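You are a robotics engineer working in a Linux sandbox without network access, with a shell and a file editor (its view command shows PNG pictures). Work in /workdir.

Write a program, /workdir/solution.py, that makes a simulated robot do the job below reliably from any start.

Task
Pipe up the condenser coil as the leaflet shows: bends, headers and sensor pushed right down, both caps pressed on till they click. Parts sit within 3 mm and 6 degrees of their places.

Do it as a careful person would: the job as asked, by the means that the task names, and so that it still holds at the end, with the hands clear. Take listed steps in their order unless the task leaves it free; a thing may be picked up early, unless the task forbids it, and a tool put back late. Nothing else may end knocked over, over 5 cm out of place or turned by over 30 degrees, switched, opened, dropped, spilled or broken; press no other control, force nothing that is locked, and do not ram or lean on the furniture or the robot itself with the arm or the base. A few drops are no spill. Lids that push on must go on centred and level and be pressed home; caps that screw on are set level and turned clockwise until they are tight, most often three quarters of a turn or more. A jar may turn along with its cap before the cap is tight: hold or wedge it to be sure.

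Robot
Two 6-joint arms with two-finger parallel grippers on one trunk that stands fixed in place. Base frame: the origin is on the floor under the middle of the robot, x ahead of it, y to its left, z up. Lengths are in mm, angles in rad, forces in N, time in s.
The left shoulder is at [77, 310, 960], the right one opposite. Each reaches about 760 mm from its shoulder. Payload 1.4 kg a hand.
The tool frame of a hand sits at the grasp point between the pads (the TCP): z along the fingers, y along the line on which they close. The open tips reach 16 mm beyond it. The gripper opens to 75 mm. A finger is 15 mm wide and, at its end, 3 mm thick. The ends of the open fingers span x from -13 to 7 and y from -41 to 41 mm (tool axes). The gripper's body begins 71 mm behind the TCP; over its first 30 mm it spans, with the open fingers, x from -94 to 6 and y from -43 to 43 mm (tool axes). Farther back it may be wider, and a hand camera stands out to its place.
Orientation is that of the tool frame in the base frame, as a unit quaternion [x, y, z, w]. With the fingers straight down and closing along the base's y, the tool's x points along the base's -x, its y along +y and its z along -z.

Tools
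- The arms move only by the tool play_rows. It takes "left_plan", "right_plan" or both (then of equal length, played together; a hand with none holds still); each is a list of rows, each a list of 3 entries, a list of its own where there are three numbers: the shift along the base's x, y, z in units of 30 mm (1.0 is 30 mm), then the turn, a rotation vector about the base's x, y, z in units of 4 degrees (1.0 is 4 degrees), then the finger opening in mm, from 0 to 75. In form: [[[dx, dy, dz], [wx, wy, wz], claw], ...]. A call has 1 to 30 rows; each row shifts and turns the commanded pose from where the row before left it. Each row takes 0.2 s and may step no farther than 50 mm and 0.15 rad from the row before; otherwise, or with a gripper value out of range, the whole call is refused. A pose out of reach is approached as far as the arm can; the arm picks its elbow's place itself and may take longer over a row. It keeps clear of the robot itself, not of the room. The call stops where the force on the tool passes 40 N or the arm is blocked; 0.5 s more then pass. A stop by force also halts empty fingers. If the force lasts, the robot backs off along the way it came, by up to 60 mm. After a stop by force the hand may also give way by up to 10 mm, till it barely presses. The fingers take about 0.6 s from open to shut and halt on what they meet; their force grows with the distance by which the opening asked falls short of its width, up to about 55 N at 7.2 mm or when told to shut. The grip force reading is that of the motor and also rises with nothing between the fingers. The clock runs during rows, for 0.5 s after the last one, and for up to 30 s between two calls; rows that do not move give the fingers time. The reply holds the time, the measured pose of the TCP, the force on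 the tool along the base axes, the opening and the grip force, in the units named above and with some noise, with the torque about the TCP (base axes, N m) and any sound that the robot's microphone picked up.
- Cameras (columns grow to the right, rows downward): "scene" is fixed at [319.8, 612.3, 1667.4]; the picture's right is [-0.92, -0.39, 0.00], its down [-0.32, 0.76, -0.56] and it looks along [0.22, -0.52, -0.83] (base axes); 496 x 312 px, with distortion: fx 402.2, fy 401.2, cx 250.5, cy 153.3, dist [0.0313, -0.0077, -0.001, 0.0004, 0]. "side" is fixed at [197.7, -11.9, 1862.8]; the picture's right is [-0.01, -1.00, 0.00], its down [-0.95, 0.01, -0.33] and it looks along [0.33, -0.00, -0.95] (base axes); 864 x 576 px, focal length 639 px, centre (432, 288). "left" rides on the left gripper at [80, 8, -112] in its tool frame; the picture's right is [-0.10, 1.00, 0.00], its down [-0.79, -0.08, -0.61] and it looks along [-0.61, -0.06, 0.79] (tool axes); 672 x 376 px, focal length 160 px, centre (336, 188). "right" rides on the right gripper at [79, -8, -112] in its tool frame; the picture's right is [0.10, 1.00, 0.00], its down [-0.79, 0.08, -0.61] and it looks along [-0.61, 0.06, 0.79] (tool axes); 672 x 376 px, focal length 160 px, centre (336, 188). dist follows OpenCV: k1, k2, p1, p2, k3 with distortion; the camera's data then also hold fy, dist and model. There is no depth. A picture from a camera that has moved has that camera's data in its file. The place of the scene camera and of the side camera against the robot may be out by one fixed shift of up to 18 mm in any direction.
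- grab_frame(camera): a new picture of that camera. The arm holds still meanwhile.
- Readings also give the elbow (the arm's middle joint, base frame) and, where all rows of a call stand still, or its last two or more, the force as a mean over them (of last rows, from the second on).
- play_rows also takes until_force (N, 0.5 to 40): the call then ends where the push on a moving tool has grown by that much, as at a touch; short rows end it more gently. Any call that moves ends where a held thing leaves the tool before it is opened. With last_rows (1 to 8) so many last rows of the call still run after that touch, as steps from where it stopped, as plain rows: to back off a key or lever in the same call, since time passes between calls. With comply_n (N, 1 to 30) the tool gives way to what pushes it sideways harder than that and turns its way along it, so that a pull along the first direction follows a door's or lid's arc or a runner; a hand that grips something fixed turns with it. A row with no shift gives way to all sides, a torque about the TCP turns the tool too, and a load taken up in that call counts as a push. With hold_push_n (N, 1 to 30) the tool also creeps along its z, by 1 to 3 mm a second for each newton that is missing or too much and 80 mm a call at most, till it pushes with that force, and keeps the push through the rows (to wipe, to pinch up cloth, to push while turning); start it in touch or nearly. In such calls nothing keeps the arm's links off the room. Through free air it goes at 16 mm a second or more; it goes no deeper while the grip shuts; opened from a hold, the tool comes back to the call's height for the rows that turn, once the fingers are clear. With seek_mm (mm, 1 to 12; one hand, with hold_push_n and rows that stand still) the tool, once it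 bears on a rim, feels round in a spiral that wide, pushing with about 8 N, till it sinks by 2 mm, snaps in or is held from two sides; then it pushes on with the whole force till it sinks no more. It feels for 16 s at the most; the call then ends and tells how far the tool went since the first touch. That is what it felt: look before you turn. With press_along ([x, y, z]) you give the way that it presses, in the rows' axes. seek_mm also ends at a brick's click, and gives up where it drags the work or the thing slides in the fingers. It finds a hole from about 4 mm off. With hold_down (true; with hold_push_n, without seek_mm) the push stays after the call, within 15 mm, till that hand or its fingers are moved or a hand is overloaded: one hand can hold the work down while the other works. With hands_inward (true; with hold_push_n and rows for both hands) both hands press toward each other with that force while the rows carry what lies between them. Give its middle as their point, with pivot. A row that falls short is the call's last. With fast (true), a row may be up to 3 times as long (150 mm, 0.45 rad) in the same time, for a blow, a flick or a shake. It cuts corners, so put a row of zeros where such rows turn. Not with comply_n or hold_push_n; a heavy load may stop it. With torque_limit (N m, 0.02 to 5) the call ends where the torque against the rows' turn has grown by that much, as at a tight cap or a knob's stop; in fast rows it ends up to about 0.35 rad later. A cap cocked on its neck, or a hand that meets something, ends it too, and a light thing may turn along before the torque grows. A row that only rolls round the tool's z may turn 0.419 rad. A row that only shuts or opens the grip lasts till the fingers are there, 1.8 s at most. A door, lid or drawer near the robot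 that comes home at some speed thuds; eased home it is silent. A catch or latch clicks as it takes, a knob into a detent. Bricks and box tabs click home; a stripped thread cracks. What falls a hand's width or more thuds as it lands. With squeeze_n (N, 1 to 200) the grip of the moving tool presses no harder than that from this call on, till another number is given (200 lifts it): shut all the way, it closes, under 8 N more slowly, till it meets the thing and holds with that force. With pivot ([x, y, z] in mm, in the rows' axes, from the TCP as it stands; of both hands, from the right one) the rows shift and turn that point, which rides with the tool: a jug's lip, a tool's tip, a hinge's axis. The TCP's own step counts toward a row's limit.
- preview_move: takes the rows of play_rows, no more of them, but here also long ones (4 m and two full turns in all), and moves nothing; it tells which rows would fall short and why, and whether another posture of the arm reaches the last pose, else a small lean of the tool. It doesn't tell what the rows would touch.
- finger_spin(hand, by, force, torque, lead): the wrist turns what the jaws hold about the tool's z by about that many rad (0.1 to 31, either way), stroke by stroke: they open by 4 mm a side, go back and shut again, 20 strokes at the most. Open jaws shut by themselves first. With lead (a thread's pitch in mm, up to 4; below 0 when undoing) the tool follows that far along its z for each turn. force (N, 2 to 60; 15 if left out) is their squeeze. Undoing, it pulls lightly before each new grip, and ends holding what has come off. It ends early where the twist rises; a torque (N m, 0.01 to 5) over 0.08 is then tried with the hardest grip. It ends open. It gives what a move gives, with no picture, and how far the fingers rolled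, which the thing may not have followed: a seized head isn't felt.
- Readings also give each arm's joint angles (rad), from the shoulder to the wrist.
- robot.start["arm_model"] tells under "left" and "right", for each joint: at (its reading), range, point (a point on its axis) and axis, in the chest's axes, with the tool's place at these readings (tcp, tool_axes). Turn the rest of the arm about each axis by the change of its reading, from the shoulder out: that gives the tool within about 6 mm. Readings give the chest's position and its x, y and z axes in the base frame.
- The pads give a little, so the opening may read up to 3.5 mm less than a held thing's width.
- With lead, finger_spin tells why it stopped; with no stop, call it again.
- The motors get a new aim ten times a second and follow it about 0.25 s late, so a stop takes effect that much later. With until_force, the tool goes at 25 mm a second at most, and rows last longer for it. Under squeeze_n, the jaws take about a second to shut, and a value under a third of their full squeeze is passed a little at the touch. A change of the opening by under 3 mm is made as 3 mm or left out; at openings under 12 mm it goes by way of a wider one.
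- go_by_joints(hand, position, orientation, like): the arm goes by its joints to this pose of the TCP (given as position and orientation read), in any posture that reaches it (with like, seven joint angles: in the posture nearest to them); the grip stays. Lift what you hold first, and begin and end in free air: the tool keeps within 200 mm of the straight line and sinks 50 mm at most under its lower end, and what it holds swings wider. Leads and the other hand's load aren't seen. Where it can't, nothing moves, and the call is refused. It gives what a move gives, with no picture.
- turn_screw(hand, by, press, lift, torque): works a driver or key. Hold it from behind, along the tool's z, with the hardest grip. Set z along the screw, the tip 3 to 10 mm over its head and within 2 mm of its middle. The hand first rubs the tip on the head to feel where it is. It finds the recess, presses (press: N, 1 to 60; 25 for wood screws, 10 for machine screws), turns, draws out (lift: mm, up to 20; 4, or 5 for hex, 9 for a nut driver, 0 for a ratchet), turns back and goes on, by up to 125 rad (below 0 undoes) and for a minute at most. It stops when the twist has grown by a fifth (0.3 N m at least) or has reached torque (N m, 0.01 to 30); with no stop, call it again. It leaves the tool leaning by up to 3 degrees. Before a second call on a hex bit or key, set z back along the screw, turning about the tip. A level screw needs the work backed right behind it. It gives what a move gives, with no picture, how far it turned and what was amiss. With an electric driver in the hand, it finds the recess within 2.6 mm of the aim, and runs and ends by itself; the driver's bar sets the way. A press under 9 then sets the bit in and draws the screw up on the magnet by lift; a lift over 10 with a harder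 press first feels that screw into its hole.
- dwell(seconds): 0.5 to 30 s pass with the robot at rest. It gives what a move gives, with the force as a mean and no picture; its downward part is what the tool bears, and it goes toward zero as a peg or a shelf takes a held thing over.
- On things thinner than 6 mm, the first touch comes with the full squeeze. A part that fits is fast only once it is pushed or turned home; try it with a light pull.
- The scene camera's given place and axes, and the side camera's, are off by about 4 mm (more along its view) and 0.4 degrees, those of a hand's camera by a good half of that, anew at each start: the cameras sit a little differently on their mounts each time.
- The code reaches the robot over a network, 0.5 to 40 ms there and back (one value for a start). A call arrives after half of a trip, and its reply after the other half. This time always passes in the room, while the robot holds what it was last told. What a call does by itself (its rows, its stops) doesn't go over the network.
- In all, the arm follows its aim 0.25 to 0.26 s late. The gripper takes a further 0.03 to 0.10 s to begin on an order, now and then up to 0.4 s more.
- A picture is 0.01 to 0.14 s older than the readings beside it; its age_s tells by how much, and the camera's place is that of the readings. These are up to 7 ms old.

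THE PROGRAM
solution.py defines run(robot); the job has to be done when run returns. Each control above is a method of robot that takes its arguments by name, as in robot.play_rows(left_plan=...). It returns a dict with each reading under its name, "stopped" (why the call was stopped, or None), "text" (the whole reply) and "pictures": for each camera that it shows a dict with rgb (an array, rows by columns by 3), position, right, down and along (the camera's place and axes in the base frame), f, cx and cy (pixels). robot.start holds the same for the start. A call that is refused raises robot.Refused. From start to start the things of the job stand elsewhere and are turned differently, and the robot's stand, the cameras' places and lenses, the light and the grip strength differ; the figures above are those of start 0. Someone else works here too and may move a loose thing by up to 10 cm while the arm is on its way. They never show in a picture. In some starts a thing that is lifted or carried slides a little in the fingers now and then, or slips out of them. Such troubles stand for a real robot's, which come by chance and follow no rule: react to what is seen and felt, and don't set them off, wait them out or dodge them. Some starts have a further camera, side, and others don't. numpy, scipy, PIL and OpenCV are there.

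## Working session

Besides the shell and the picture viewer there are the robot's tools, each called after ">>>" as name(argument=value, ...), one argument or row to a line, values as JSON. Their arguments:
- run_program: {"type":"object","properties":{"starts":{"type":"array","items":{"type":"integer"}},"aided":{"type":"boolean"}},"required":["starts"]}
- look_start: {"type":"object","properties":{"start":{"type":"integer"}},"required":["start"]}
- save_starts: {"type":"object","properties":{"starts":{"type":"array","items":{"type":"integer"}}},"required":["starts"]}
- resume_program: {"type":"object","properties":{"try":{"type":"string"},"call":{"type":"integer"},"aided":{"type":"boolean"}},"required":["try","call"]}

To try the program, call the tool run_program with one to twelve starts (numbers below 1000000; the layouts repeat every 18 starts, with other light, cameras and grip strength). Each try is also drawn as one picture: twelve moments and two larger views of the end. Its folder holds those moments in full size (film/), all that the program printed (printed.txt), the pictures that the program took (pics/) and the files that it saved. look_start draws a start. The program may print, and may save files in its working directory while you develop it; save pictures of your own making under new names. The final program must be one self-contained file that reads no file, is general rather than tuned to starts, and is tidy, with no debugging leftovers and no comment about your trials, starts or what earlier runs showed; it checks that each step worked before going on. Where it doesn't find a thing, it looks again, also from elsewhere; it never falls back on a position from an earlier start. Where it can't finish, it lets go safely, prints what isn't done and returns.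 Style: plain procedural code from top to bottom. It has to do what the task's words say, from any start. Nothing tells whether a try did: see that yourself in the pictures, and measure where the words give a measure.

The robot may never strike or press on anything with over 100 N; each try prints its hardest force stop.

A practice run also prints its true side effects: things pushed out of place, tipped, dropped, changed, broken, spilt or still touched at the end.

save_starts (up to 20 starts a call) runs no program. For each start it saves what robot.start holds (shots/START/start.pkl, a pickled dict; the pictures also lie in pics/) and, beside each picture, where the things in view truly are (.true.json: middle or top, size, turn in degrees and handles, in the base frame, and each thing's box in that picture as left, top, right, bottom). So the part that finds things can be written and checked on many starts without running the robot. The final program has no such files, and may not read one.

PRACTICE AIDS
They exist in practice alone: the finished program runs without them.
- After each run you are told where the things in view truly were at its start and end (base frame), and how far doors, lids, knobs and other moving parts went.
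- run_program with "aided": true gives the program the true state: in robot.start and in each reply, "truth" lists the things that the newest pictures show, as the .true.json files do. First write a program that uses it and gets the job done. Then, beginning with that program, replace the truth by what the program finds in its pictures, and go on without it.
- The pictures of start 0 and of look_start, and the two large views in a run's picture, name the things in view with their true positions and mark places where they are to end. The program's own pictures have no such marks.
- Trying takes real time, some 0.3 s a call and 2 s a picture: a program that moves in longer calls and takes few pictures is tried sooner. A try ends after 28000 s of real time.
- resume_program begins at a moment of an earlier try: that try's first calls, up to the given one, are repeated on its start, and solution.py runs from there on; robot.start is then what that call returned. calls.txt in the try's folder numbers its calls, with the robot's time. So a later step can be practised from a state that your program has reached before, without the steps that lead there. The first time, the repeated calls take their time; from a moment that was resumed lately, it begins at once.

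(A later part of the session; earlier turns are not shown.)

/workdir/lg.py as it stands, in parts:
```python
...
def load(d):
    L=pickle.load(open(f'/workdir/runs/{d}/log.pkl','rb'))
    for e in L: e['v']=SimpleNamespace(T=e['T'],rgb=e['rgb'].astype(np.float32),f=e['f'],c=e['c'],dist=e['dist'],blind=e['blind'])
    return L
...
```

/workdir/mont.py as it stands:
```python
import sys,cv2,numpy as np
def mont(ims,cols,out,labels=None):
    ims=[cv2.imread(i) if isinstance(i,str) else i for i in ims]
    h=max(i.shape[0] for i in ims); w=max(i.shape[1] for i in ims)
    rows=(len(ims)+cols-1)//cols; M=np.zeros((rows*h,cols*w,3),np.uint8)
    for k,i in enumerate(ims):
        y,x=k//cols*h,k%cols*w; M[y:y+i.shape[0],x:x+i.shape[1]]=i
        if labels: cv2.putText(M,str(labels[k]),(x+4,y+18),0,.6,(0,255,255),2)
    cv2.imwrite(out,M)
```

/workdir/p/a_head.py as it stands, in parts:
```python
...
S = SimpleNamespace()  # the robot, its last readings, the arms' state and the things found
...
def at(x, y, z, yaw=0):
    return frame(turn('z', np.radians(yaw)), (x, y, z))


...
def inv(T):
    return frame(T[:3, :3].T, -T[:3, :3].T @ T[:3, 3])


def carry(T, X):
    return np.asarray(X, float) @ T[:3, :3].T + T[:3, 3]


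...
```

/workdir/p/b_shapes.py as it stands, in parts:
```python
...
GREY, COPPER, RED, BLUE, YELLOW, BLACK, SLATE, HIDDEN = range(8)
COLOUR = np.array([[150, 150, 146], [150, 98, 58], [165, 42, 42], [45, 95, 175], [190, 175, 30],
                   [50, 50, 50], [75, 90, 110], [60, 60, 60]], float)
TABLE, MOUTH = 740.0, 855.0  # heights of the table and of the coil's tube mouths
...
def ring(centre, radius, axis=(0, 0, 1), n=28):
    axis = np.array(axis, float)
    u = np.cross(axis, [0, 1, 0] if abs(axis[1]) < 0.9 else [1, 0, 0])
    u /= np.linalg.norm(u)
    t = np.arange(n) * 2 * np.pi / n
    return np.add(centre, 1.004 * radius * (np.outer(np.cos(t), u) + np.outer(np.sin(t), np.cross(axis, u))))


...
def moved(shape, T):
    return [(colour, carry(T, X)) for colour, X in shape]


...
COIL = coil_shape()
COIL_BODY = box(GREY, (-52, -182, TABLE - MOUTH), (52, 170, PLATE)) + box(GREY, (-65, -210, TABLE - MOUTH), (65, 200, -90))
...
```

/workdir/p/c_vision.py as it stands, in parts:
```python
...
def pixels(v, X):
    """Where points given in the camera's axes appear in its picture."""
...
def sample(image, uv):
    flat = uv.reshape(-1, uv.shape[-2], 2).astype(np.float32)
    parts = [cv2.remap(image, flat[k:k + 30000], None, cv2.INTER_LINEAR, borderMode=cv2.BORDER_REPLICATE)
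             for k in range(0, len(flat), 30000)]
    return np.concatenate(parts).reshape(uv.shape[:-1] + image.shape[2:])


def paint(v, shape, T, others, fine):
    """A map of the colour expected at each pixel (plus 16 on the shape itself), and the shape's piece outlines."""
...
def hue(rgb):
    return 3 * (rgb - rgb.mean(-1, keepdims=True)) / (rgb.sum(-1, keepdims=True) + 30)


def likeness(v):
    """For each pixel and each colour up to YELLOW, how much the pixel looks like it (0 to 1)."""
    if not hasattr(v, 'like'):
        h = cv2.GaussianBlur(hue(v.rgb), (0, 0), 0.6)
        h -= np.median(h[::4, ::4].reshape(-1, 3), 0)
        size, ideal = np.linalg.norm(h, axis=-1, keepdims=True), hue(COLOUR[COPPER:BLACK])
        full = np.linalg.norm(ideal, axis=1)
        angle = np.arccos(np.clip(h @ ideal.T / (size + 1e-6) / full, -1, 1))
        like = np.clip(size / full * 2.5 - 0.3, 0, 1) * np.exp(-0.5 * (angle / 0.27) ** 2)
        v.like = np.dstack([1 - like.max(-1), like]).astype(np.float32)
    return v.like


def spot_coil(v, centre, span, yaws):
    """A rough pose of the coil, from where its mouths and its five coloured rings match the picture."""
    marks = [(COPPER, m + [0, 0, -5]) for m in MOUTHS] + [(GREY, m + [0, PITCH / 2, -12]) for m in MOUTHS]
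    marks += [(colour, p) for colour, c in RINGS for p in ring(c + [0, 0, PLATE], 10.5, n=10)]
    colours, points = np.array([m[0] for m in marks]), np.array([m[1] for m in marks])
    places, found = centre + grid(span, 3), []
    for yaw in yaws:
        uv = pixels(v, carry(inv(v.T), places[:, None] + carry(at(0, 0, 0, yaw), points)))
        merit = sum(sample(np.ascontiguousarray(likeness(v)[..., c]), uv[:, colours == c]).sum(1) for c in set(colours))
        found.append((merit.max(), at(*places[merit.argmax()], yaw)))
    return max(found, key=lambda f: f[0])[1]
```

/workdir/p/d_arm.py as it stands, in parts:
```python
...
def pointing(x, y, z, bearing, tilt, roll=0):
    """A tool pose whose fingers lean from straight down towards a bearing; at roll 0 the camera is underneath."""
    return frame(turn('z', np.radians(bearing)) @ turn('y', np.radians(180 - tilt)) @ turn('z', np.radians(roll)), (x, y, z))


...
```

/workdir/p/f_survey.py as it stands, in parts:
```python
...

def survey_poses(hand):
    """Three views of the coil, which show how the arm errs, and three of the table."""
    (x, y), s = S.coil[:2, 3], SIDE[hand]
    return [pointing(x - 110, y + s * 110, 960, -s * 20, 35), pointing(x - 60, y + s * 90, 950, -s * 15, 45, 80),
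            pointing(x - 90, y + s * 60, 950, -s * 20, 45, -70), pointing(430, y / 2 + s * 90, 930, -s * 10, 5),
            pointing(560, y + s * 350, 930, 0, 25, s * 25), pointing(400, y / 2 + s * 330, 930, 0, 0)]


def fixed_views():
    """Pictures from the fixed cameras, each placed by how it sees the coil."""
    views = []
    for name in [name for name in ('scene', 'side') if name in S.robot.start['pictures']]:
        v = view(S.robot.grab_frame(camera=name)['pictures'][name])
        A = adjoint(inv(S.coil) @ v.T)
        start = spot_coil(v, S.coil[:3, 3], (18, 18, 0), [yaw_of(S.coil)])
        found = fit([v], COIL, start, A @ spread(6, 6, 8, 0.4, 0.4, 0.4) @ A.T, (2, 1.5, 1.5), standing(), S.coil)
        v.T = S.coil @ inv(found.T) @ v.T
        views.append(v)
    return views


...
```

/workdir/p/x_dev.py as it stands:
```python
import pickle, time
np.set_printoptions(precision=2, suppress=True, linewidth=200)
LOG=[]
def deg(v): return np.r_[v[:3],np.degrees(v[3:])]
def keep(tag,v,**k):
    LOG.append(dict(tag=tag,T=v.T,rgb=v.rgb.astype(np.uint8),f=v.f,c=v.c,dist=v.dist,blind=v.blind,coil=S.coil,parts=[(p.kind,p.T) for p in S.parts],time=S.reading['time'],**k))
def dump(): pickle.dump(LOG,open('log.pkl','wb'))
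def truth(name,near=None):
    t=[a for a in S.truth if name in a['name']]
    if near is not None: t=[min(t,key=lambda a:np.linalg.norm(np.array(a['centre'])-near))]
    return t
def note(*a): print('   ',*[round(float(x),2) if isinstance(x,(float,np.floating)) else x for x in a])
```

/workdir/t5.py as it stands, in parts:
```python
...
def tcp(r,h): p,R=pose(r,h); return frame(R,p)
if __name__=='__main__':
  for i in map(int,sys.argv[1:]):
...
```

>>> run_program(
  starts=[0,3,6,9,12,13,14,17],
)

```text
start 0: the program ran to its end; ended at 58 s after 30 calls; force stops 0; side effects: none; picture: runs/021_start0/film.png
truly, at the start (base frame, mm): copper coil bend middle [491.0, 237.0, 761.0], turned -173.0 degrees; copper coil bend middle [496.0, 159.0, 766.0], turned -7.0 degrees; copper coil bend middle [491.0, 118.0, 766.0], turned -7.0 degrees; copper coil bend middle [486.0, 76.0, 766.0], turned -7.0 degrees; copper coil bend middle [481.0, 34.0, 766.0], turned -7.0 degrees; copper coil bend middle [475.0, -7.0, 766.0], turned -7.0 degrees; copper coil bend middle [470.0, -49.0, 766.0], turned -7.0 degrees; copper coil bend middle [465.0, -91.0, 766.0], turned -7.0 degrees; copper coil bend middle [460.0, -132.0, 766.0], turned -7.0 degrees; copper coil bend middle [455.0, -174.0, 766.0], turned -7.0 degrees; inlet header middle [676.0, 309.0, 793.0], turned 4.0 degrees; outlet header middle [655.0, -204.0, 793.0], turned 0.0 degrees; yellow coil sensor middle [515.0, -306.0, 767.0], turned -168.0 degrees; red header cap middle [538.0, 388.0, 749.0], turned -148.0 degrees; blue header cap middle [776.0, -257.0, 749.0], turned -102.0 degrees
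truly, at the end (base frame, mm): copper coil bend middle [491.0, 237.0, 761.0], turned -173.0 degrees; copper coil bend middle [496.0, 159.0, 766.0], turned -7.0 degrees; copper coil bend middle [491.0, 118.0, 766.0], turned -7.0 degrees; copper coil bend middle [486.0, 76.0, 766.0], turned -7.0 degrees; copper coil bend middle [481.0, 34.0, 766.0], turned -7.0 degrees; copper coil bend middle [475.0, -7.0, 766.0], turned -7.0 degrees; copper coil bend middle [470.0, -49.0, 766.0], turned -7.0 degrees; copper coil bend middle [465.0, -91.0, 766.0], turned -7.0 degrees; copper coil bend middle [460.0, -132.0, 766.0], turned -7.0 degrees; copper coil bend middle [455.0, -174.0, 766.0], turned -7.0 degrees; inlet header middle [676.0, 309.0, 793.0], turned 4.0 degrees; outlet header middle [655.0, -204.0, 793.0], turned 0.0 degrees; yellow coil sensor middle [515.0, -306.0, 767.0], turned -168.0 degrees; red header cap middle [538.0, 388.0, 749.0], turned -148.0 degrees; blue header cap middle [776.0, -257.0, 749.0], turned -102.0 degrees; sensor holder block middle [620.0, -295.0, 747.0], turned -90.0 degrees
111011111011 [array([-1.3,  7. , -0.4]), array([-0.4,  4.2, -0.3])]

start 3: the program ran to its end; ended at 56 s after 30 calls; force stops 0; side effects: none; picture: runs/021_start3/film.png
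truly, at the start (base frame, mm): copper coil bend middle [482.0, 182.0, 761.0], turned 100.0 degrees; copper coil bend middle [482.0, 87.0, 766.0], turned 3.0 degrees; copper coil bend middle [485.0, 46.0, 766.0], turned 3.0 degrees; copper coil bend middle [487.0, 4.0, 766.0], turned 3.0 degrees; copper coil bend middle [490.0, -38.0, 766.0], turned 3.0 degrees; copper coil bend middle [492.0, -80.0, 766.0], turned 3.0 degrees; copper coil bend middle [495.0, -122.0, 766.0], turned 3.0 degrees; copper coil bend middle [497.0, -164.0, 766.0], turned 3.0 degrees; copper coil bend middle [500.0, -206.0, 766.0], turned 3.0 degrees; copper coil bend middle [502.0, -248.0, 766.0], turned 3.0 degrees; inlet header middle [708.0, 255.0, 793.0], turned -20.0 degrees; outlet header middle [683.0, -265.0, 793.0], turned 9.0 degrees; yellow coil sensor middle [486.0, -394.0, 767.0], turned -92.0 degrees; red header cap middle [561.0, 242.0, 749.0], turned -120.0 degrees; blue header cap middle [765.0, -412.0, 749.0], turned -10.0 degrees
truly, at the end (base frame, mm): copper coil bend middle [482.0, 182.0, 761.0], turned 100.0 degrees; copper coil bend middle [482.0, 87.0, 766.0], turned 3.0 degrees; copper coil bend middle [485.0, 46.0, 766.0], turned 3.0 degrees; copper coil bend middle [487.0, 4.0, 766.0], turned 3.0 degrees; copper coil bend middle [490.0, -38.0, 766.0], turned 3.0 degrees; copper coil bend middle [492.0, -80.0, 766.0], turned 3.0 degrees; copper coil bend middle [495.0, -122.0, 766.0], turned 3.0 degrees; copper coil bend middle [497.0, -164.0, 766.0], turned 3.0 degrees; copper coil bend middle [500.0, -206.0, 766.0], turned 3.0 degrees; copper coil bend middle [502.0, -248.0, 766.0], turned 3.0 degrees; inlet header middle [708.0, 255.0, 793.0], turned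 -20.0 degrees; outlet header middle [683.0, -265.0, 793.0], turned 9.0 degrees; yellow coil sensor middle [486.0, -394.0, 767.0], turned -92.0 degrees; red header cap middle [561.0, 242.0, 749.0], turned -120.0 degrees; blue header cap middle [765.0, -412.0, 749.0], turned -10.0 degrees; sensor holder block middle [620.0, -345.0, 747.0], turned -90.0 degrees
111011111011 [array([-12.1, -14.9,   1.6]), array([12.9, -8.7, -2.3])]

start 6: the program ran to its end; ended at 57 s after 30 calls; force stops 0; side effects: none; picture: runs/021_start6/film.png
truly, at the start (base frame, mm): copper coil bend middle [485.0, 240.0, 766.0], turned 1.0 degrees; copper coil bend middle [486.0, 198.0, 766.0], turned 1.0 degrees; copper coil bend middle [487.0, 156.0, 766.0], turned 1.0 degrees; copper coil bend middle [488.0, 114.0, 766.0], turned 1.0 degrees; copper coil bend middle [489.0, 72.0, 766.0], turned 1.0 degrees; copper coil bend middle [490.0, 30.0, 766.0], turned 1.0 degrees; copper coil bend middle [491.0, -12.0, 766.0], turned 1.0 degrees; copper coil bend middle [492.0, -54.0, 766.0], turned 1.0 degrees; copper coil bend middle [493.0, -96.0, 766.0], turned 1.0 degrees; copper coil bend middle [397.0, -116.0, 761.0], turned 67.0 degrees; inlet header middle [752.0, 279.0, 793.0], turned -6.0 degrees; outlet header middle [665.0, -255.0, 793.0], turned -1.0 degrees; yellow coil sensor middle [475.0, -292.0, 767.0], turned -11.0 degrees; red header cap middle [754.0, 376.0, 749.0], turned 63.0 degrees; blue header cap middle [671.0, -309.0, 749.0], turned -77.0 degrees
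truly, at the end (base frame, mm): copper coil bend middle [485.0, 240.0, 766.0], turned 1.0 degrees; copper coil bend middle [486.0, 198.0, 766.0], turned 1.0 degrees; copper coil bend middle [487.0, 156.0, 766.0], turned 1.0 degrees; copper coil bend middle [488.0, 114.0, 766.0], turned 1.0 degrees; copper coil bend middle [489.0, 72.0, 766.0], turned 1.0 degrees; copper coil bend middle [490.0, 30.0, 766.0], turned 1.0 degrees; copper coil bend middle [491.0, -12.0, 766.0], turned 1.0 degrees; copper coil bend middle [492.0, -54.0, 766.0], turned 1.0 degrees; copper coil bend middle [493.0, -96.0, 766.0], turned 1.0 degrees; copper coil bend middle [397.0, -116.0, 761.0], turned 67.0 degrees; inlet header middle [752.0, 279.0, 793.0], turned -6.0 degrees; outlet header middle [665.0, -255.0, 793.0], turned -1.0 degrees; yellow coil sensor middle [475.0, -292.0, 767.0], turned -11.0 degrees; red header cap middle [754.0, 376.0, 749.0], turned 63.0 degrees; blue header cap middle [671.0, -309.0, 749.0], turned -77.0 degrees; sensor holder block middle [620.0, -345.0, 747.0], turned -90.0 degrees
111011111011 [array([26.7,  1.5, -1.3]), array([18. ,  2.5, -1. ])]

start 9: the program ran to its end; ended at 57 s after 30 calls; force stops 0; side effects: none; picture: runs/021_start9/film.png
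truly, at the start (base frame, mm): copper coil bend middle [477.0, 308.0, 761.0], turned 167.0 degrees; copper coil bend middle [483.0, 233.0, 766.0], turned -2.0 degrees; copper coil bend middle [482.0, 191.0, 766.0], turned -2.0 degrees; copper coil bend middle [480.0, 149.0, 766.0], turned -2.0 degrees; copper coil bend middle [479.0, 107.0, 766.0], turned -2.0 degrees; copper coil bend middle [477.0, 65.0, 766.0], turned -2.0 degrees; copper coil bend middle [476.0, 23.0, 766.0], turned -2.0 degrees; copper coil bend middle [474.0, -19.0, 766.0], turned -2.0 degrees; copper coil bend middle [473.0, -61.0, 766.0], turned -2.0 degrees; copper coil bend middle [471.0, -103.0, 766.0], turned -2.0 degrees; inlet header middle [626.0, 411.0, 793.0], turned 8.0 degrees; outlet header middle [679.0, -152.0, 793.0], turned 1.0 degrees; yellow coil sensor middle [562.0, -215.0, 767.0], turned 166.0 degrees; red header cap middle [704.0, 501.0, 749.0], turned 134.0 degrees; blue header cap middle [490.0, -324.0, 749.0], turned -6.0 degrees
truly, at the end (base frame, mm): copper coil bend middle [477.0, 308.0, 761.0], turned 167.0 degrees; copper coil bend middle [483.0, 233.0, 766.0], turned -2.0 degrees; copper coil bend middle [482.0, 191.0, 766.0], turned -2.0 degrees; copper coil bend middle [480.0, 149.0, 766.0], turned -2.0 degrees; copper coil bend middle [479.0, 107.0, 766.0], turned -2.0 degrees; copper coil bend middle [477.0, 65.0, 766.0], turned -2.0 degrees; copper coil bend middle [476.0, 23.0, 766.0], turned -2.0 degrees; copper coil bend middle [474.0, -19.0, 766.0], turned -2.0 degrees; copper coil bend middle [473.0, -61.0, 766.0], turned -2.0 degrees; copper coil bend middle [471.0, -103.0, 766.0], turned -2.0 degrees; inlet header middle [626.0, 411.0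, 793.0], turned 8.0 degrees; outlet header middle [679.0, -152.0, 793.0], turned 1.0 degrees; yellow coil sensor middle [562.0, -215.0, 767.0], turned 166.0 degrees; red header cap middle [704.0, 501.0, 749.0], turned 134.0 degrees; blue header cap middle [490.0, -324.0, 749.0], turned -6.0 degrees; header holder block middle [626.0, 411.0, 747.0], turned -82.0 degrees
111011111011 [array([13.5, -1.6, -2. ]), array([ 1.4,  0.3, -1.5])]

start 12: the program ran to its end; ended at 57 s after 30 calls; force stops 0; side effects: none; picture: runs/021_start12/film.png
truly, at the start (base frame, mm): copper coil bend middle [357.0, 200.0, 761.0], turned -110.0 degrees; copper coil bend middle [475.0, 197.0, 766.0], turned 0.0 degrees; copper coil bend middle [475.0, 155.0, 766.0], turned 0.0 degrees; copper coil bend middle [475.0, 113.0, 766.0], turned 0.0 degrees; copper coil bend middle [475.0, 71.0, 766.0], turned 0.0 degrees; copper coil bend middle [475.0, 29.0, 766.0], turned 0.0 degrees; copper coil bend middle [475.0, -13.0, 766.0], turned 0.0 degrees; copper coil bend middle [475.0, -55.0, 766.0], turned 0.0 degrees; copper coil bend middle [475.0, -97.0, 766.0], turned 0.0 degrees; copper coil bend middle [475.0, -248.0, 761.0], turned -28.0 degrees; inlet header middle [644.0, 346.0, 793.0], turned -26.0 degrees; outlet header middle [637.0, -224.0, 793.0], turned -2.0 degrees; yellow coil sensor middle [640.0, -319.0, 767.0], turned 88.0 degrees; red header cap middle [506.0, 346.0, 749.0], turned 167.0 degrees; blue header cap middle [787.0, -323.0, 749.0], turned 49.0 degrees
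truly, at the end (base frame, mm): copper coil bend middle [357.0, 200.0, 761.0], turned -110.0 degrees; copper coil bend middle [475.0, 197.0, 766.0], turned 0.0 degrees; copper coil bend middle [475.0, 155.0, 766.0], turned 0.0 degrees; copper coil bend middle [475.0, 113.0, 766.0], turned 0.0 degrees; copper coil bend middle [475.0, 71.0, 766.0], turned 0.0 degrees; copper coil bend middle [475.0, 29.0, 766.0], turned 0.0 degrees; copper coil bend middle [475.0, -13.0, 766.0], turned 0.0 degrees; copper coil bend middle [475.0, -55.0, 766.0], turned 0.0 degrees; copper coil bend middle [475.0, -97.0, 766.0], turned 0.0 degrees; copper coil bend middle [475.0, -248.0, 761.0], turned -28.0 degrees; inlet header middle [644.0, 346.0, 793.0], turned -26.0 degrees; outlet header middle [637.0, -224.0, 793.0], turned -2.0 degrees; yellow coil sensor middle [640.0, -319.0, 767.0], turned 88.0 degrees; red header cap middle [506.0, 346.0, 749.0], turned 167.0 degrees; blue header cap middle [787.0, -323.0, 749.0], turned 49.0 degrees; sensor holder block middle [570.0, -295.0, 747.0], turned -90.0 degrees
111111111111 [array([ 5.9, -0.6, -0.6]), array([-7.7, -4.3, -1. ])]

start 13: the program ran to its end; ended at 57 s after 30 calls; force stops 0; side effects: none; picture: runs/021_start13/film.png
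truly, at the start (base frame, mm): copper coil bend middle [493.0, 142.0, 766.0], turned -4.0 degrees; copper coil bend middle [490.0, 100.0, 766.0], turned -4.0 degrees; copper coil bend middle [487.0, 58.0, 766.0], turned -4.0 degrees; copper coil bend middle [483.0, 16.0, 766.0], turned -4.0 degrees; copper coil bend middle [480.0, -26.0, 766.0], turned -4.0 degrees; copper coil bend middle [477.0, -68.0, 766.0], turned -4.0 degrees; copper coil bend middle [473.0, -110.0, 766.0], turned -4.0 degrees; copper coil bend middle [470.0, -151.0, 766.0], turned -4.0 degrees; copper coil bend middle [467.0, -193.0, 766.0], turned -4.0 degrees; copper coil bend middle [565.0, -234.0, 761.0], turned -78.0 degrees; inlet header middle [654.0, 249.0, 793.0], turned -15.0 degrees; outlet header middle [656.0, -303.0, 793.0], turned 0.0 degrees; yellow coil sensor middle [560.0, -363.0, 767.0], turned 70.0 degrees; red header cap middle [577.0, 352.0, 749.0], turned 148.0 degrees; blue header cap middle [725.0, -440.0, 749.0], turned 108.0 degrees
truly, at the end (base frame, mm): copper coil bend middle [493.0, 142.0, 766.0], turned -4.0 degrees; copper coil bend middle [490.0, 100.0, 766.0], turned -4.0 degrees; copper coil bend middle [487.0, 58.0, 766.0], turned -4.0 degrees; copper coil bend middle [483.0, 16.0, 766.0], turned -4.0 degrees; copper coil bend middle [480.0, -26.0, 766.0], turned -4.0 degrees; copper coil bend middle [477.0, -68.0, 766.0], turned -4.0 degrees; copper coil bend middle [473.0, -110.0, 766.0], turned -4.0 degrees; copper coil bend middle [470.0, -151.0, 766.0], turned -4.0 degrees; copper coil bend middle [467.0, -193.0, 766.0], turned -4.0 degrees; copper coil bend middle [565.0, -234.0, 761.0], turned -78.0 degrees; inlet header middle [654.0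, 249.0, 793.0], turned -15.0 degrees; outlet header middle [656.0, -303.0, 793.0], turned 0.0 degrees; yellow coil sensor middle [560.0, -363.0, 767.0], turned 70.0 degrees; red header cap middle [577.0, 352.0, 749.0], turned 148.0 degrees; blue header cap middle [725.0, -440.0, 749.0], turned 108.0 degrees; sensor holder block middle [620.0, -395.0, 747.0], turned -90.0 degrees
111111111111 [array([-14.7,   5.8,   2.2]), array([-6.8,  1.5, -1.4])]

start 14: the program ran to its end; ended at 59 s after 30 calls; force stops 0; side effects: none; picture: runs/021_start14/film.png
truly, at the start (base frame, mm): copper coil bend middle [491.0, 319.0, 766.0], turned -2.0 degrees; copper coil bend middle [489.0, 277.0, 766.0], turned -2.0 degrees; copper coil bend middle [488.0, 235.0, 766.0], turned -2.0 degrees; copper coil bend middle [486.0, 193.0, 766.0], turned -2.0 degrees; copper coil bend middle [484.0, 151.0, 766.0], turned -2.0 degrees; copper coil bend middle [482.0, 110.0, 766.0], turned -2.0 degrees; copper coil bend middle [481.0, 68.0, 766.0], turned -2.0 degrees; copper coil bend middle [479.0, 26.0, 766.0], turned -2.0 degrees; copper coil bend middle [477.0, -16.0, 766.0], turned -2.0 degrees; copper coil bend middle [472.0, -112.0, 761.0], turned 176.0 degrees; inlet header middle [678.0, 357.0, 793.0], turned 7.0 degrees; outlet header middle [679.0, -170.0, 793.0], turned -6.0 degrees; yellow coil sensor middle [477.0, -313.0, 767.0], turned -86.0 degrees; red header cap middle [797.0, 432.0, 749.0], turned 105.0 degrees; blue header cap middle [786.0, -268.0, 749.0], turned -160.0 degrees; bend holder block middle [483.0, 131.0, 747.0], turned -92.0 degrees
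truly, at the end (base frame, mm): copper coil bend middle [491.0, 319.0, 766.0], turned -2.0 degrees; copper coil bend middle [489.0, 277.0, 766.0], turned -2.0 degrees; copper coil bend middle [488.0, 235.0, 766.0], turned -2.0 degrees; copper coil bend middle [486.0, 193.0, 766.0], turned -2.0 degrees; copper coil bend middle [484.0, 151.0, 766.0], turned -2.0 degrees; copper coil bend middle [482.0, 110.0, 766.0], turned -2.0 degrees; copper coil bend middle [481.0, 68.0, 766.0], turned -2.0 degrees; copper coil bend middle [479.0, 26.0, 766.0], turned -2.0 degrees; copper coil bend middle [477.0, -16.0, 766.0], turned -2.0 degrees; copper coil bend middle [472.0, -112.0, 761.0], turned 176.0 degrees; inlet header middle [678.0, 357.0, 793.0], turned 7.0 degrees; outlet header middle [679.0, -170.0, 793.0], turned -6.0 degrees; yellow coil sensor middle [477.0, -313.0, 767.0], turned -86.0 degrees; red header cap middle [797.0, 432.0, 749.0], turned 105.0 degrees; blue header cap middle [786.0, -268.0, 749.0], turned -160.0 degrees; bend holder block middle [483.0, 131.0, 747.0], turned -92.0 degrees
111011111011 [array([-10.9,  -2. ,  -0.4]), array([ 8.9, -2.9,  1.9])]

start 17: the program ran to its end; ended at 56 s after 30 calls; force stops 0; side effects: none; picture: runs/021_start17/film.png
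truly, at the start (base frame, mm): copper coil bend middle [454.0, 315.0, 766.0], turned 0.0 degrees; copper coil bend middle [454.0, 273.0, 766.0], turned 0.0 degrees; copper coil bend middle [454.0, 231.0, 766.0], turned 0.0 degrees; copper coil bend middle [454.0, 189.0, 766.0], turned 0.0 degrees; copper coil bend middle [454.0, 147.0, 766.0], turned 0.0 degrees; copper coil bend middle [454.0, 105.0, 766.0], turned 0.0 degrees; copper coil bend middle [454.0, 63.0, 766.0], turned 0.0 degrees; copper coil bend middle [454.0, 21.0, 766.0], turned 0.0 degrees; copper coil bend middle [455.0, -21.0, 766.0], turned 0.0 degrees; copper coil bend middle [488.0, -82.0, 761.0], turned -140.0 degrees; inlet header middle [659.0, 355.0, 793.0], turned -29.0 degrees; outlet header middle [635.0, -218.0, 793.0], turned 7.0 degrees; yellow coil sensor middle [482.0, -248.0, 767.0], turned 65.0 degrees; red header cap middle [637.0, 464.0, 749.0], turned -9.0 degrees; blue header cap middle [560.0, -435.0, 749.0], turned -165.0 degrees; sensor holder block middle [570.0, -295.0, 747.0], turned -90.0 degrees
truly, at the end (base frame, mm): copper coil bend middle [454.0, 315.0, 766.0], turned 0.0 degrees; copper coil bend middle [454.0, 273.0, 766.0], turned 0.0 degrees; copper coil bend middle [454.0, 231.0, 766.0], turned 0.0 degrees; copper coil bend middle [454.0, 189.0, 766.0], turned 0.0 degrees; copper coil bend middle [454.0, 147.0, 766.0], turned 0.0 degrees; copper coil bend middle [454.0, 105.0, 766.0], turned 0.0 degrees; copper coil bend middle [454.0, 63.0, 766.0], turned 0.0 degrees; copper coil bend middle [454.0, 21.0, 766.0], turned 0.0 degrees; copper coil bend middle [455.0, -21.0, 766.0], turned 0.0 degrees; copper coil bend middle [488.0, -82.0, 761.0],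 turned -140.0 degrees; inlet header middle [659.0, 355.0, 793.0], turned -29.0 degrees; outlet header middle [635.0, -218.0, 793.0], turned 7.0 degrees; yellow coil sensor middle [482.0, -248.0, 767.0], turned 65.0 degrees; red header cap middle [637.0, 464.0, 749.0], turned -9.0 degrees; blue header cap middle [560.0, -435.0, 749.0], turned -165.0 degrees; sensor holder block middle [570.0, -295.0, 747.0], turned -90.0 degrees
111111111111 [array([  5.5, -25.9,  -1.2]), array([ 16.8, -24.8,   0.1])]
```

```bash
cd /workdir && cat > t1.py <<'E'
from lg import *
L=load('021_start13')
mont([cv2.resize(e['rgb'][...,::-1],(532,298)) for e in L[:12]],3,'v/a.png')
E
python3 t1.py
```

```text
(no output)
```

View /workdir/v/a.png

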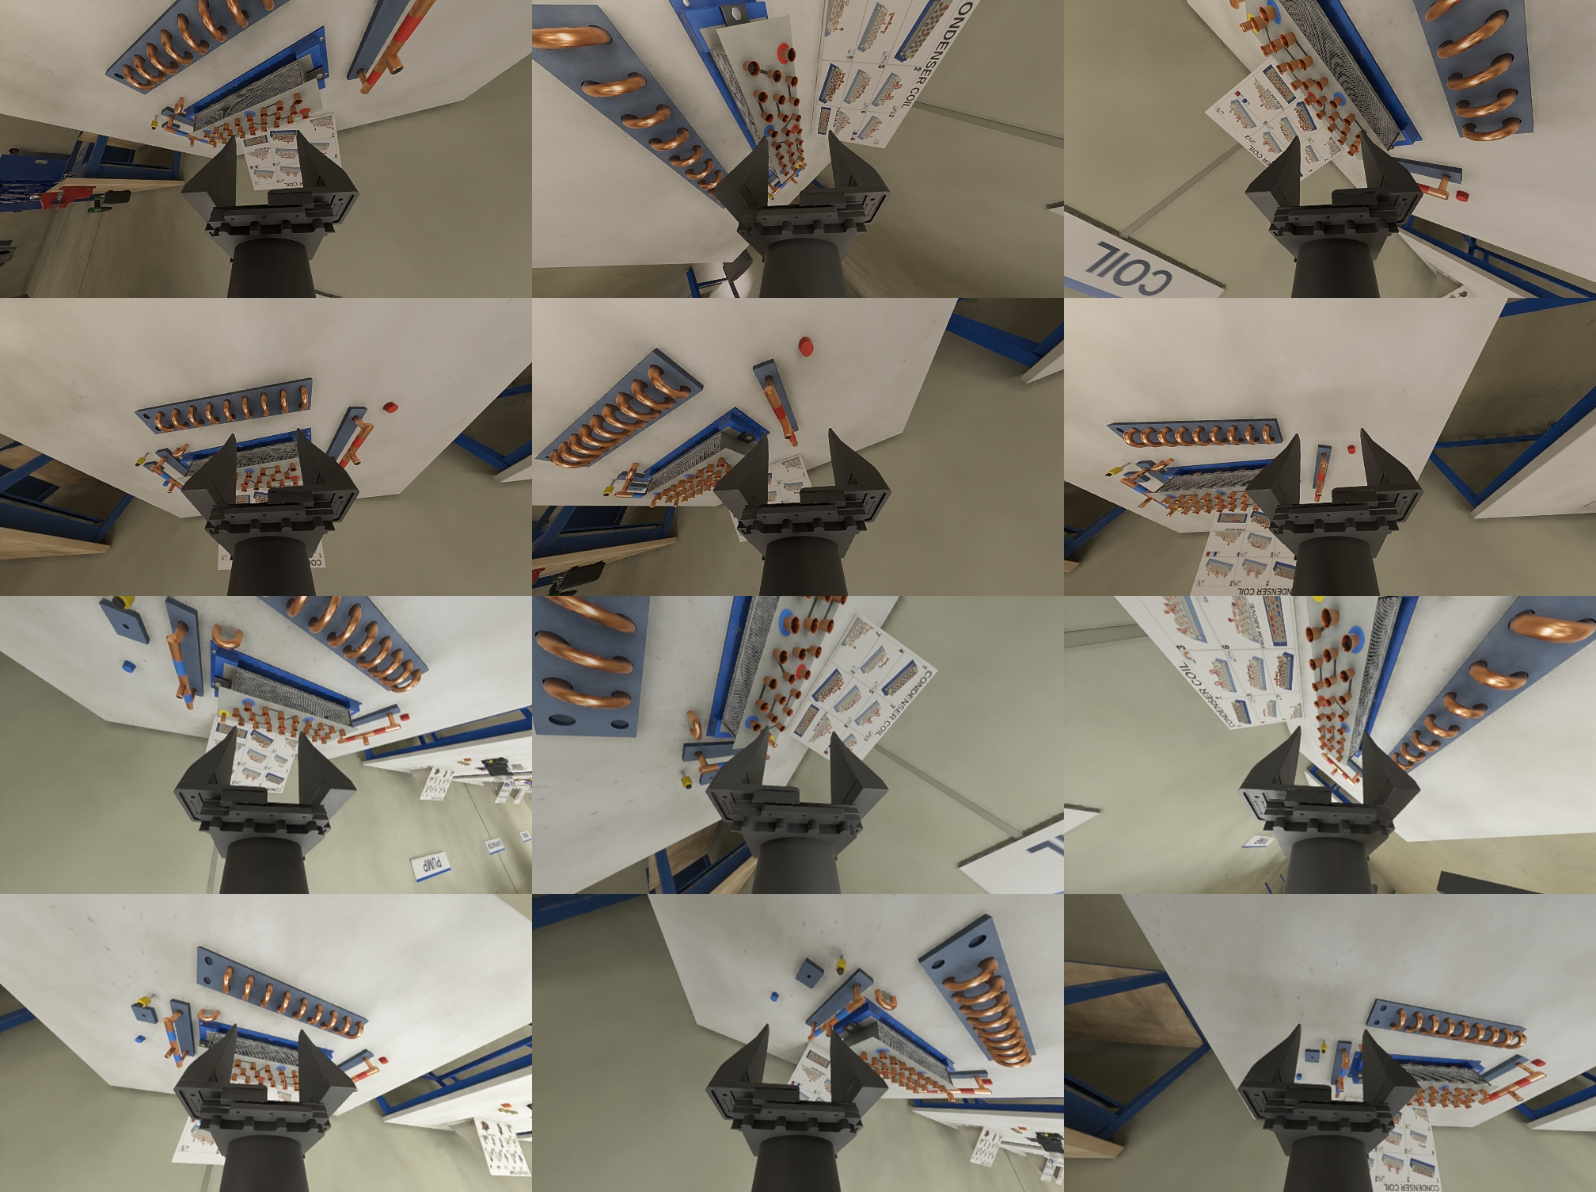

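```bash
cd /workdir && python3 - <<'E'
s=open('p/f_survey.py').read()
a=s.index("pointing(430"); b=s.index("def fixed_views")
s=s[:a]+"""pointing(490, y / 2 + s * 110, 980, -s * 15, 26),
            pointing(600, y + s * 330, 950, 0, 40), pointing(420, y / 2 + s * 330, 1000, 0, 18)]


"""+s[b:]
s+='''def colour_volume(views):
    """For each small cell above the table, how far the views agree that it has each colour."""
    cells = np.stack(np.meshgrid(*AXES, indexing='ij'), -1).astype(np.float32)
    total, weight = np.zeros(cells.shape[:3] + (SLATE + 1,), np.float32), np.full(cells.shape[:3], 0.3, np.float32)
    known = moved(COIL + COIL_BODY, S.coil) + [piece for part in S.parts if part.done for piece in moved(part.shape, part.T)]
    for v in views:
        free = (paint(v, known, np.eye(4), [], 1)[0] == 0).astype(np.float32)
        free[[0, -1]] = free[:, [0, -1]] = 0
        C = carry(inv(v.T), cells).astype(np.float32)
        uv = pixels(v, C)
        trust = sample(cv2.erode(free, np.ones((5, 5))), uv) * (C[..., 2] > 20) / (1 + (C[..., 2] / v.f[0] / 2.5) ** 4)
        total[..., :4] += trust[..., None] * sample(np.ascontiguousarray(likeness(v)[..., :4]), uv)
        total[..., 4:] += trust[..., None] * sample(np.ascontiguousarray(likeness(v)[..., 4:]), uv)
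        weight += trust
    return total / weight[..., None]


def skeleton(shape):
    """Coloured points along the middle of a shape, and points beside it that should lack that colour."""
    inner, outer = [], []
    for colour, X in shape:
        a, b = X[:len(X) // 2].mean(0), X[len(X) // 2:].mean(0)
        count = int(round(np.linalg.norm(b - a) / 6))
        for t in (np.arange(count) + 0.5) / max(count, 1) if colour not in (GREY, BLACK) else ():
            inner.append((colour, a + (b - a) * t))
            outer += [(colour, p) for p in ring(inner[-1][1], np.linalg.norm(X[0] - a) + 9, (b - a) / np.linalg.norm(b - a), 6)]
    return inner, outer


def matches(volume, shape, rest, yaws, count):
    """The best places for a shape in one resting pose, as (merit, pose)."""
    inner, outer = skeleton(shape)
    pad, (nx, ny) = 28, volume.shape[:2]
    padded = np.pad(np.moveaxis(volume, (2, 3), (1, 0)), ((0, 0), (0, 0), (pad, pad), (pad, pad)))
    merits = []
    for yaw in yaws:
        merit = np.zeros((nx, ny), np.float32)
        for marks, sign in ((inner, 1), (outer, -0.7)):
            cells = np.round((carry(at(0, 0, -AXES[2][0], yaw) @ rest, [p for _, p in marks])) / STEP).astype(int)
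            used = [(colour, *cell) for (colour, _), cell in zip(marks, cells) if 0 <= cell[2] < len(AXES[2])]
            for colour, i, j, k in used:
                merit += sign / len(used) * padded[colour, k, pad + i:pad + i + nx, pad + j:pad + j + ny]
        merits.append(merit)
    best, which = np.max(merits, 0), np.argmax(merits, 0)
    peaks = np.argwhere((best == cv2.dilate(best, np.ones((9, 9)))) & (best > 0.15))
    return sorted(((best[i, j], at(AXES[0][i], AXES[1][j], 0, yaws[which[i, j]]) @ rest) for i, j in peaks), key=lambda m: -m[0])[:count]


'''
s=s.replace("def survey_poses","""STEP = 4.0
AXES = [np.arange(290, 860, STEP), np.arange(-560, 600, STEP), np.arange(TABLE + 4, 842, STEP)]


def survey_poses""",1)
open('p/f_survey.py','w').write(s)
s=open('p/c_vision.py').read()
a=s.index("def likeness"); b=s.index("def spot_coil")
s=s[:a]+'''def likeness(v):
    """For each pixel and each colour up to SLATE, how much the pixel looks like it (0 to 1)."""
    if not hasattr(v, 'like'):
        h = cv2.GaussianBlur(hue(v.rgb), (0, 0), 0.6)
        h -= np.median(h[::4, ::4].reshape(-1, 3), 0)
        size, ideal = np.linalg.norm(h, axis=-1, keepdims=True), hue(COLOUR[:HIDDEN])
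        full = np.maximum(np.linalg.norm(ideal, axis=1), 0.1)
        angle = np.arccos(np.clip(h @ ideal.T / (size + 1e-6) / full, -1, 1))
        v.like = (np.clip(size / full * 2.5 - 0.3, 0, 1) * np.exp(-0.5 * (angle / 0.27) ** 2)).astype(np.float32)
        v.like[..., GREY] = 1 - v.like[..., COPPER:BLACK].max(-1)
        v.like[..., BLUE] *= np.clip(size[..., 0] / full[BLUE] * 4 - 1.4, 0, 1)
    return v.like


'''+s[b:]
open('p/c_vision.py','w').write(s)
E
cat > t2.py <<'E'
from lg import *
import json,time
def getviews(d):
    L=load(d); S.coil=L[0]['coil']; S.parts=[]; return [e['v'] for e in L]
if __name__=='__main__':
  ims=[]
  for s in (0,6,13,14):
    V=getviews(f'021_start{s}'); t=time.time(); vol=colour_volume(V); print(time.time()-t)
    im=np.zeros(vol.shape[:2]+(3,))
    for c,col in ((COPPER,(60,130,255)),(RED,(0,0,255)),(BLUE,(255,60,0)),(YELLOW,(0,255,255))): im=np.maximum(im,vol[...,c].max(2)[...,None]**1.5*col)
    im2=np.repeat(vol[:,:,3,SLATE,None],3,2)*255
    for i in (im,im2): ims.append(cv2.resize(i[::-1,::-1].astype(np.uint8),None,fx=2.5,fy=2.5))
  mont(ims,2,'v/a.png')
E
python3 t2.py
```

```text
3.8654403686523438
4.533114194869995
4.159374713897705
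3.1799471378326416
```

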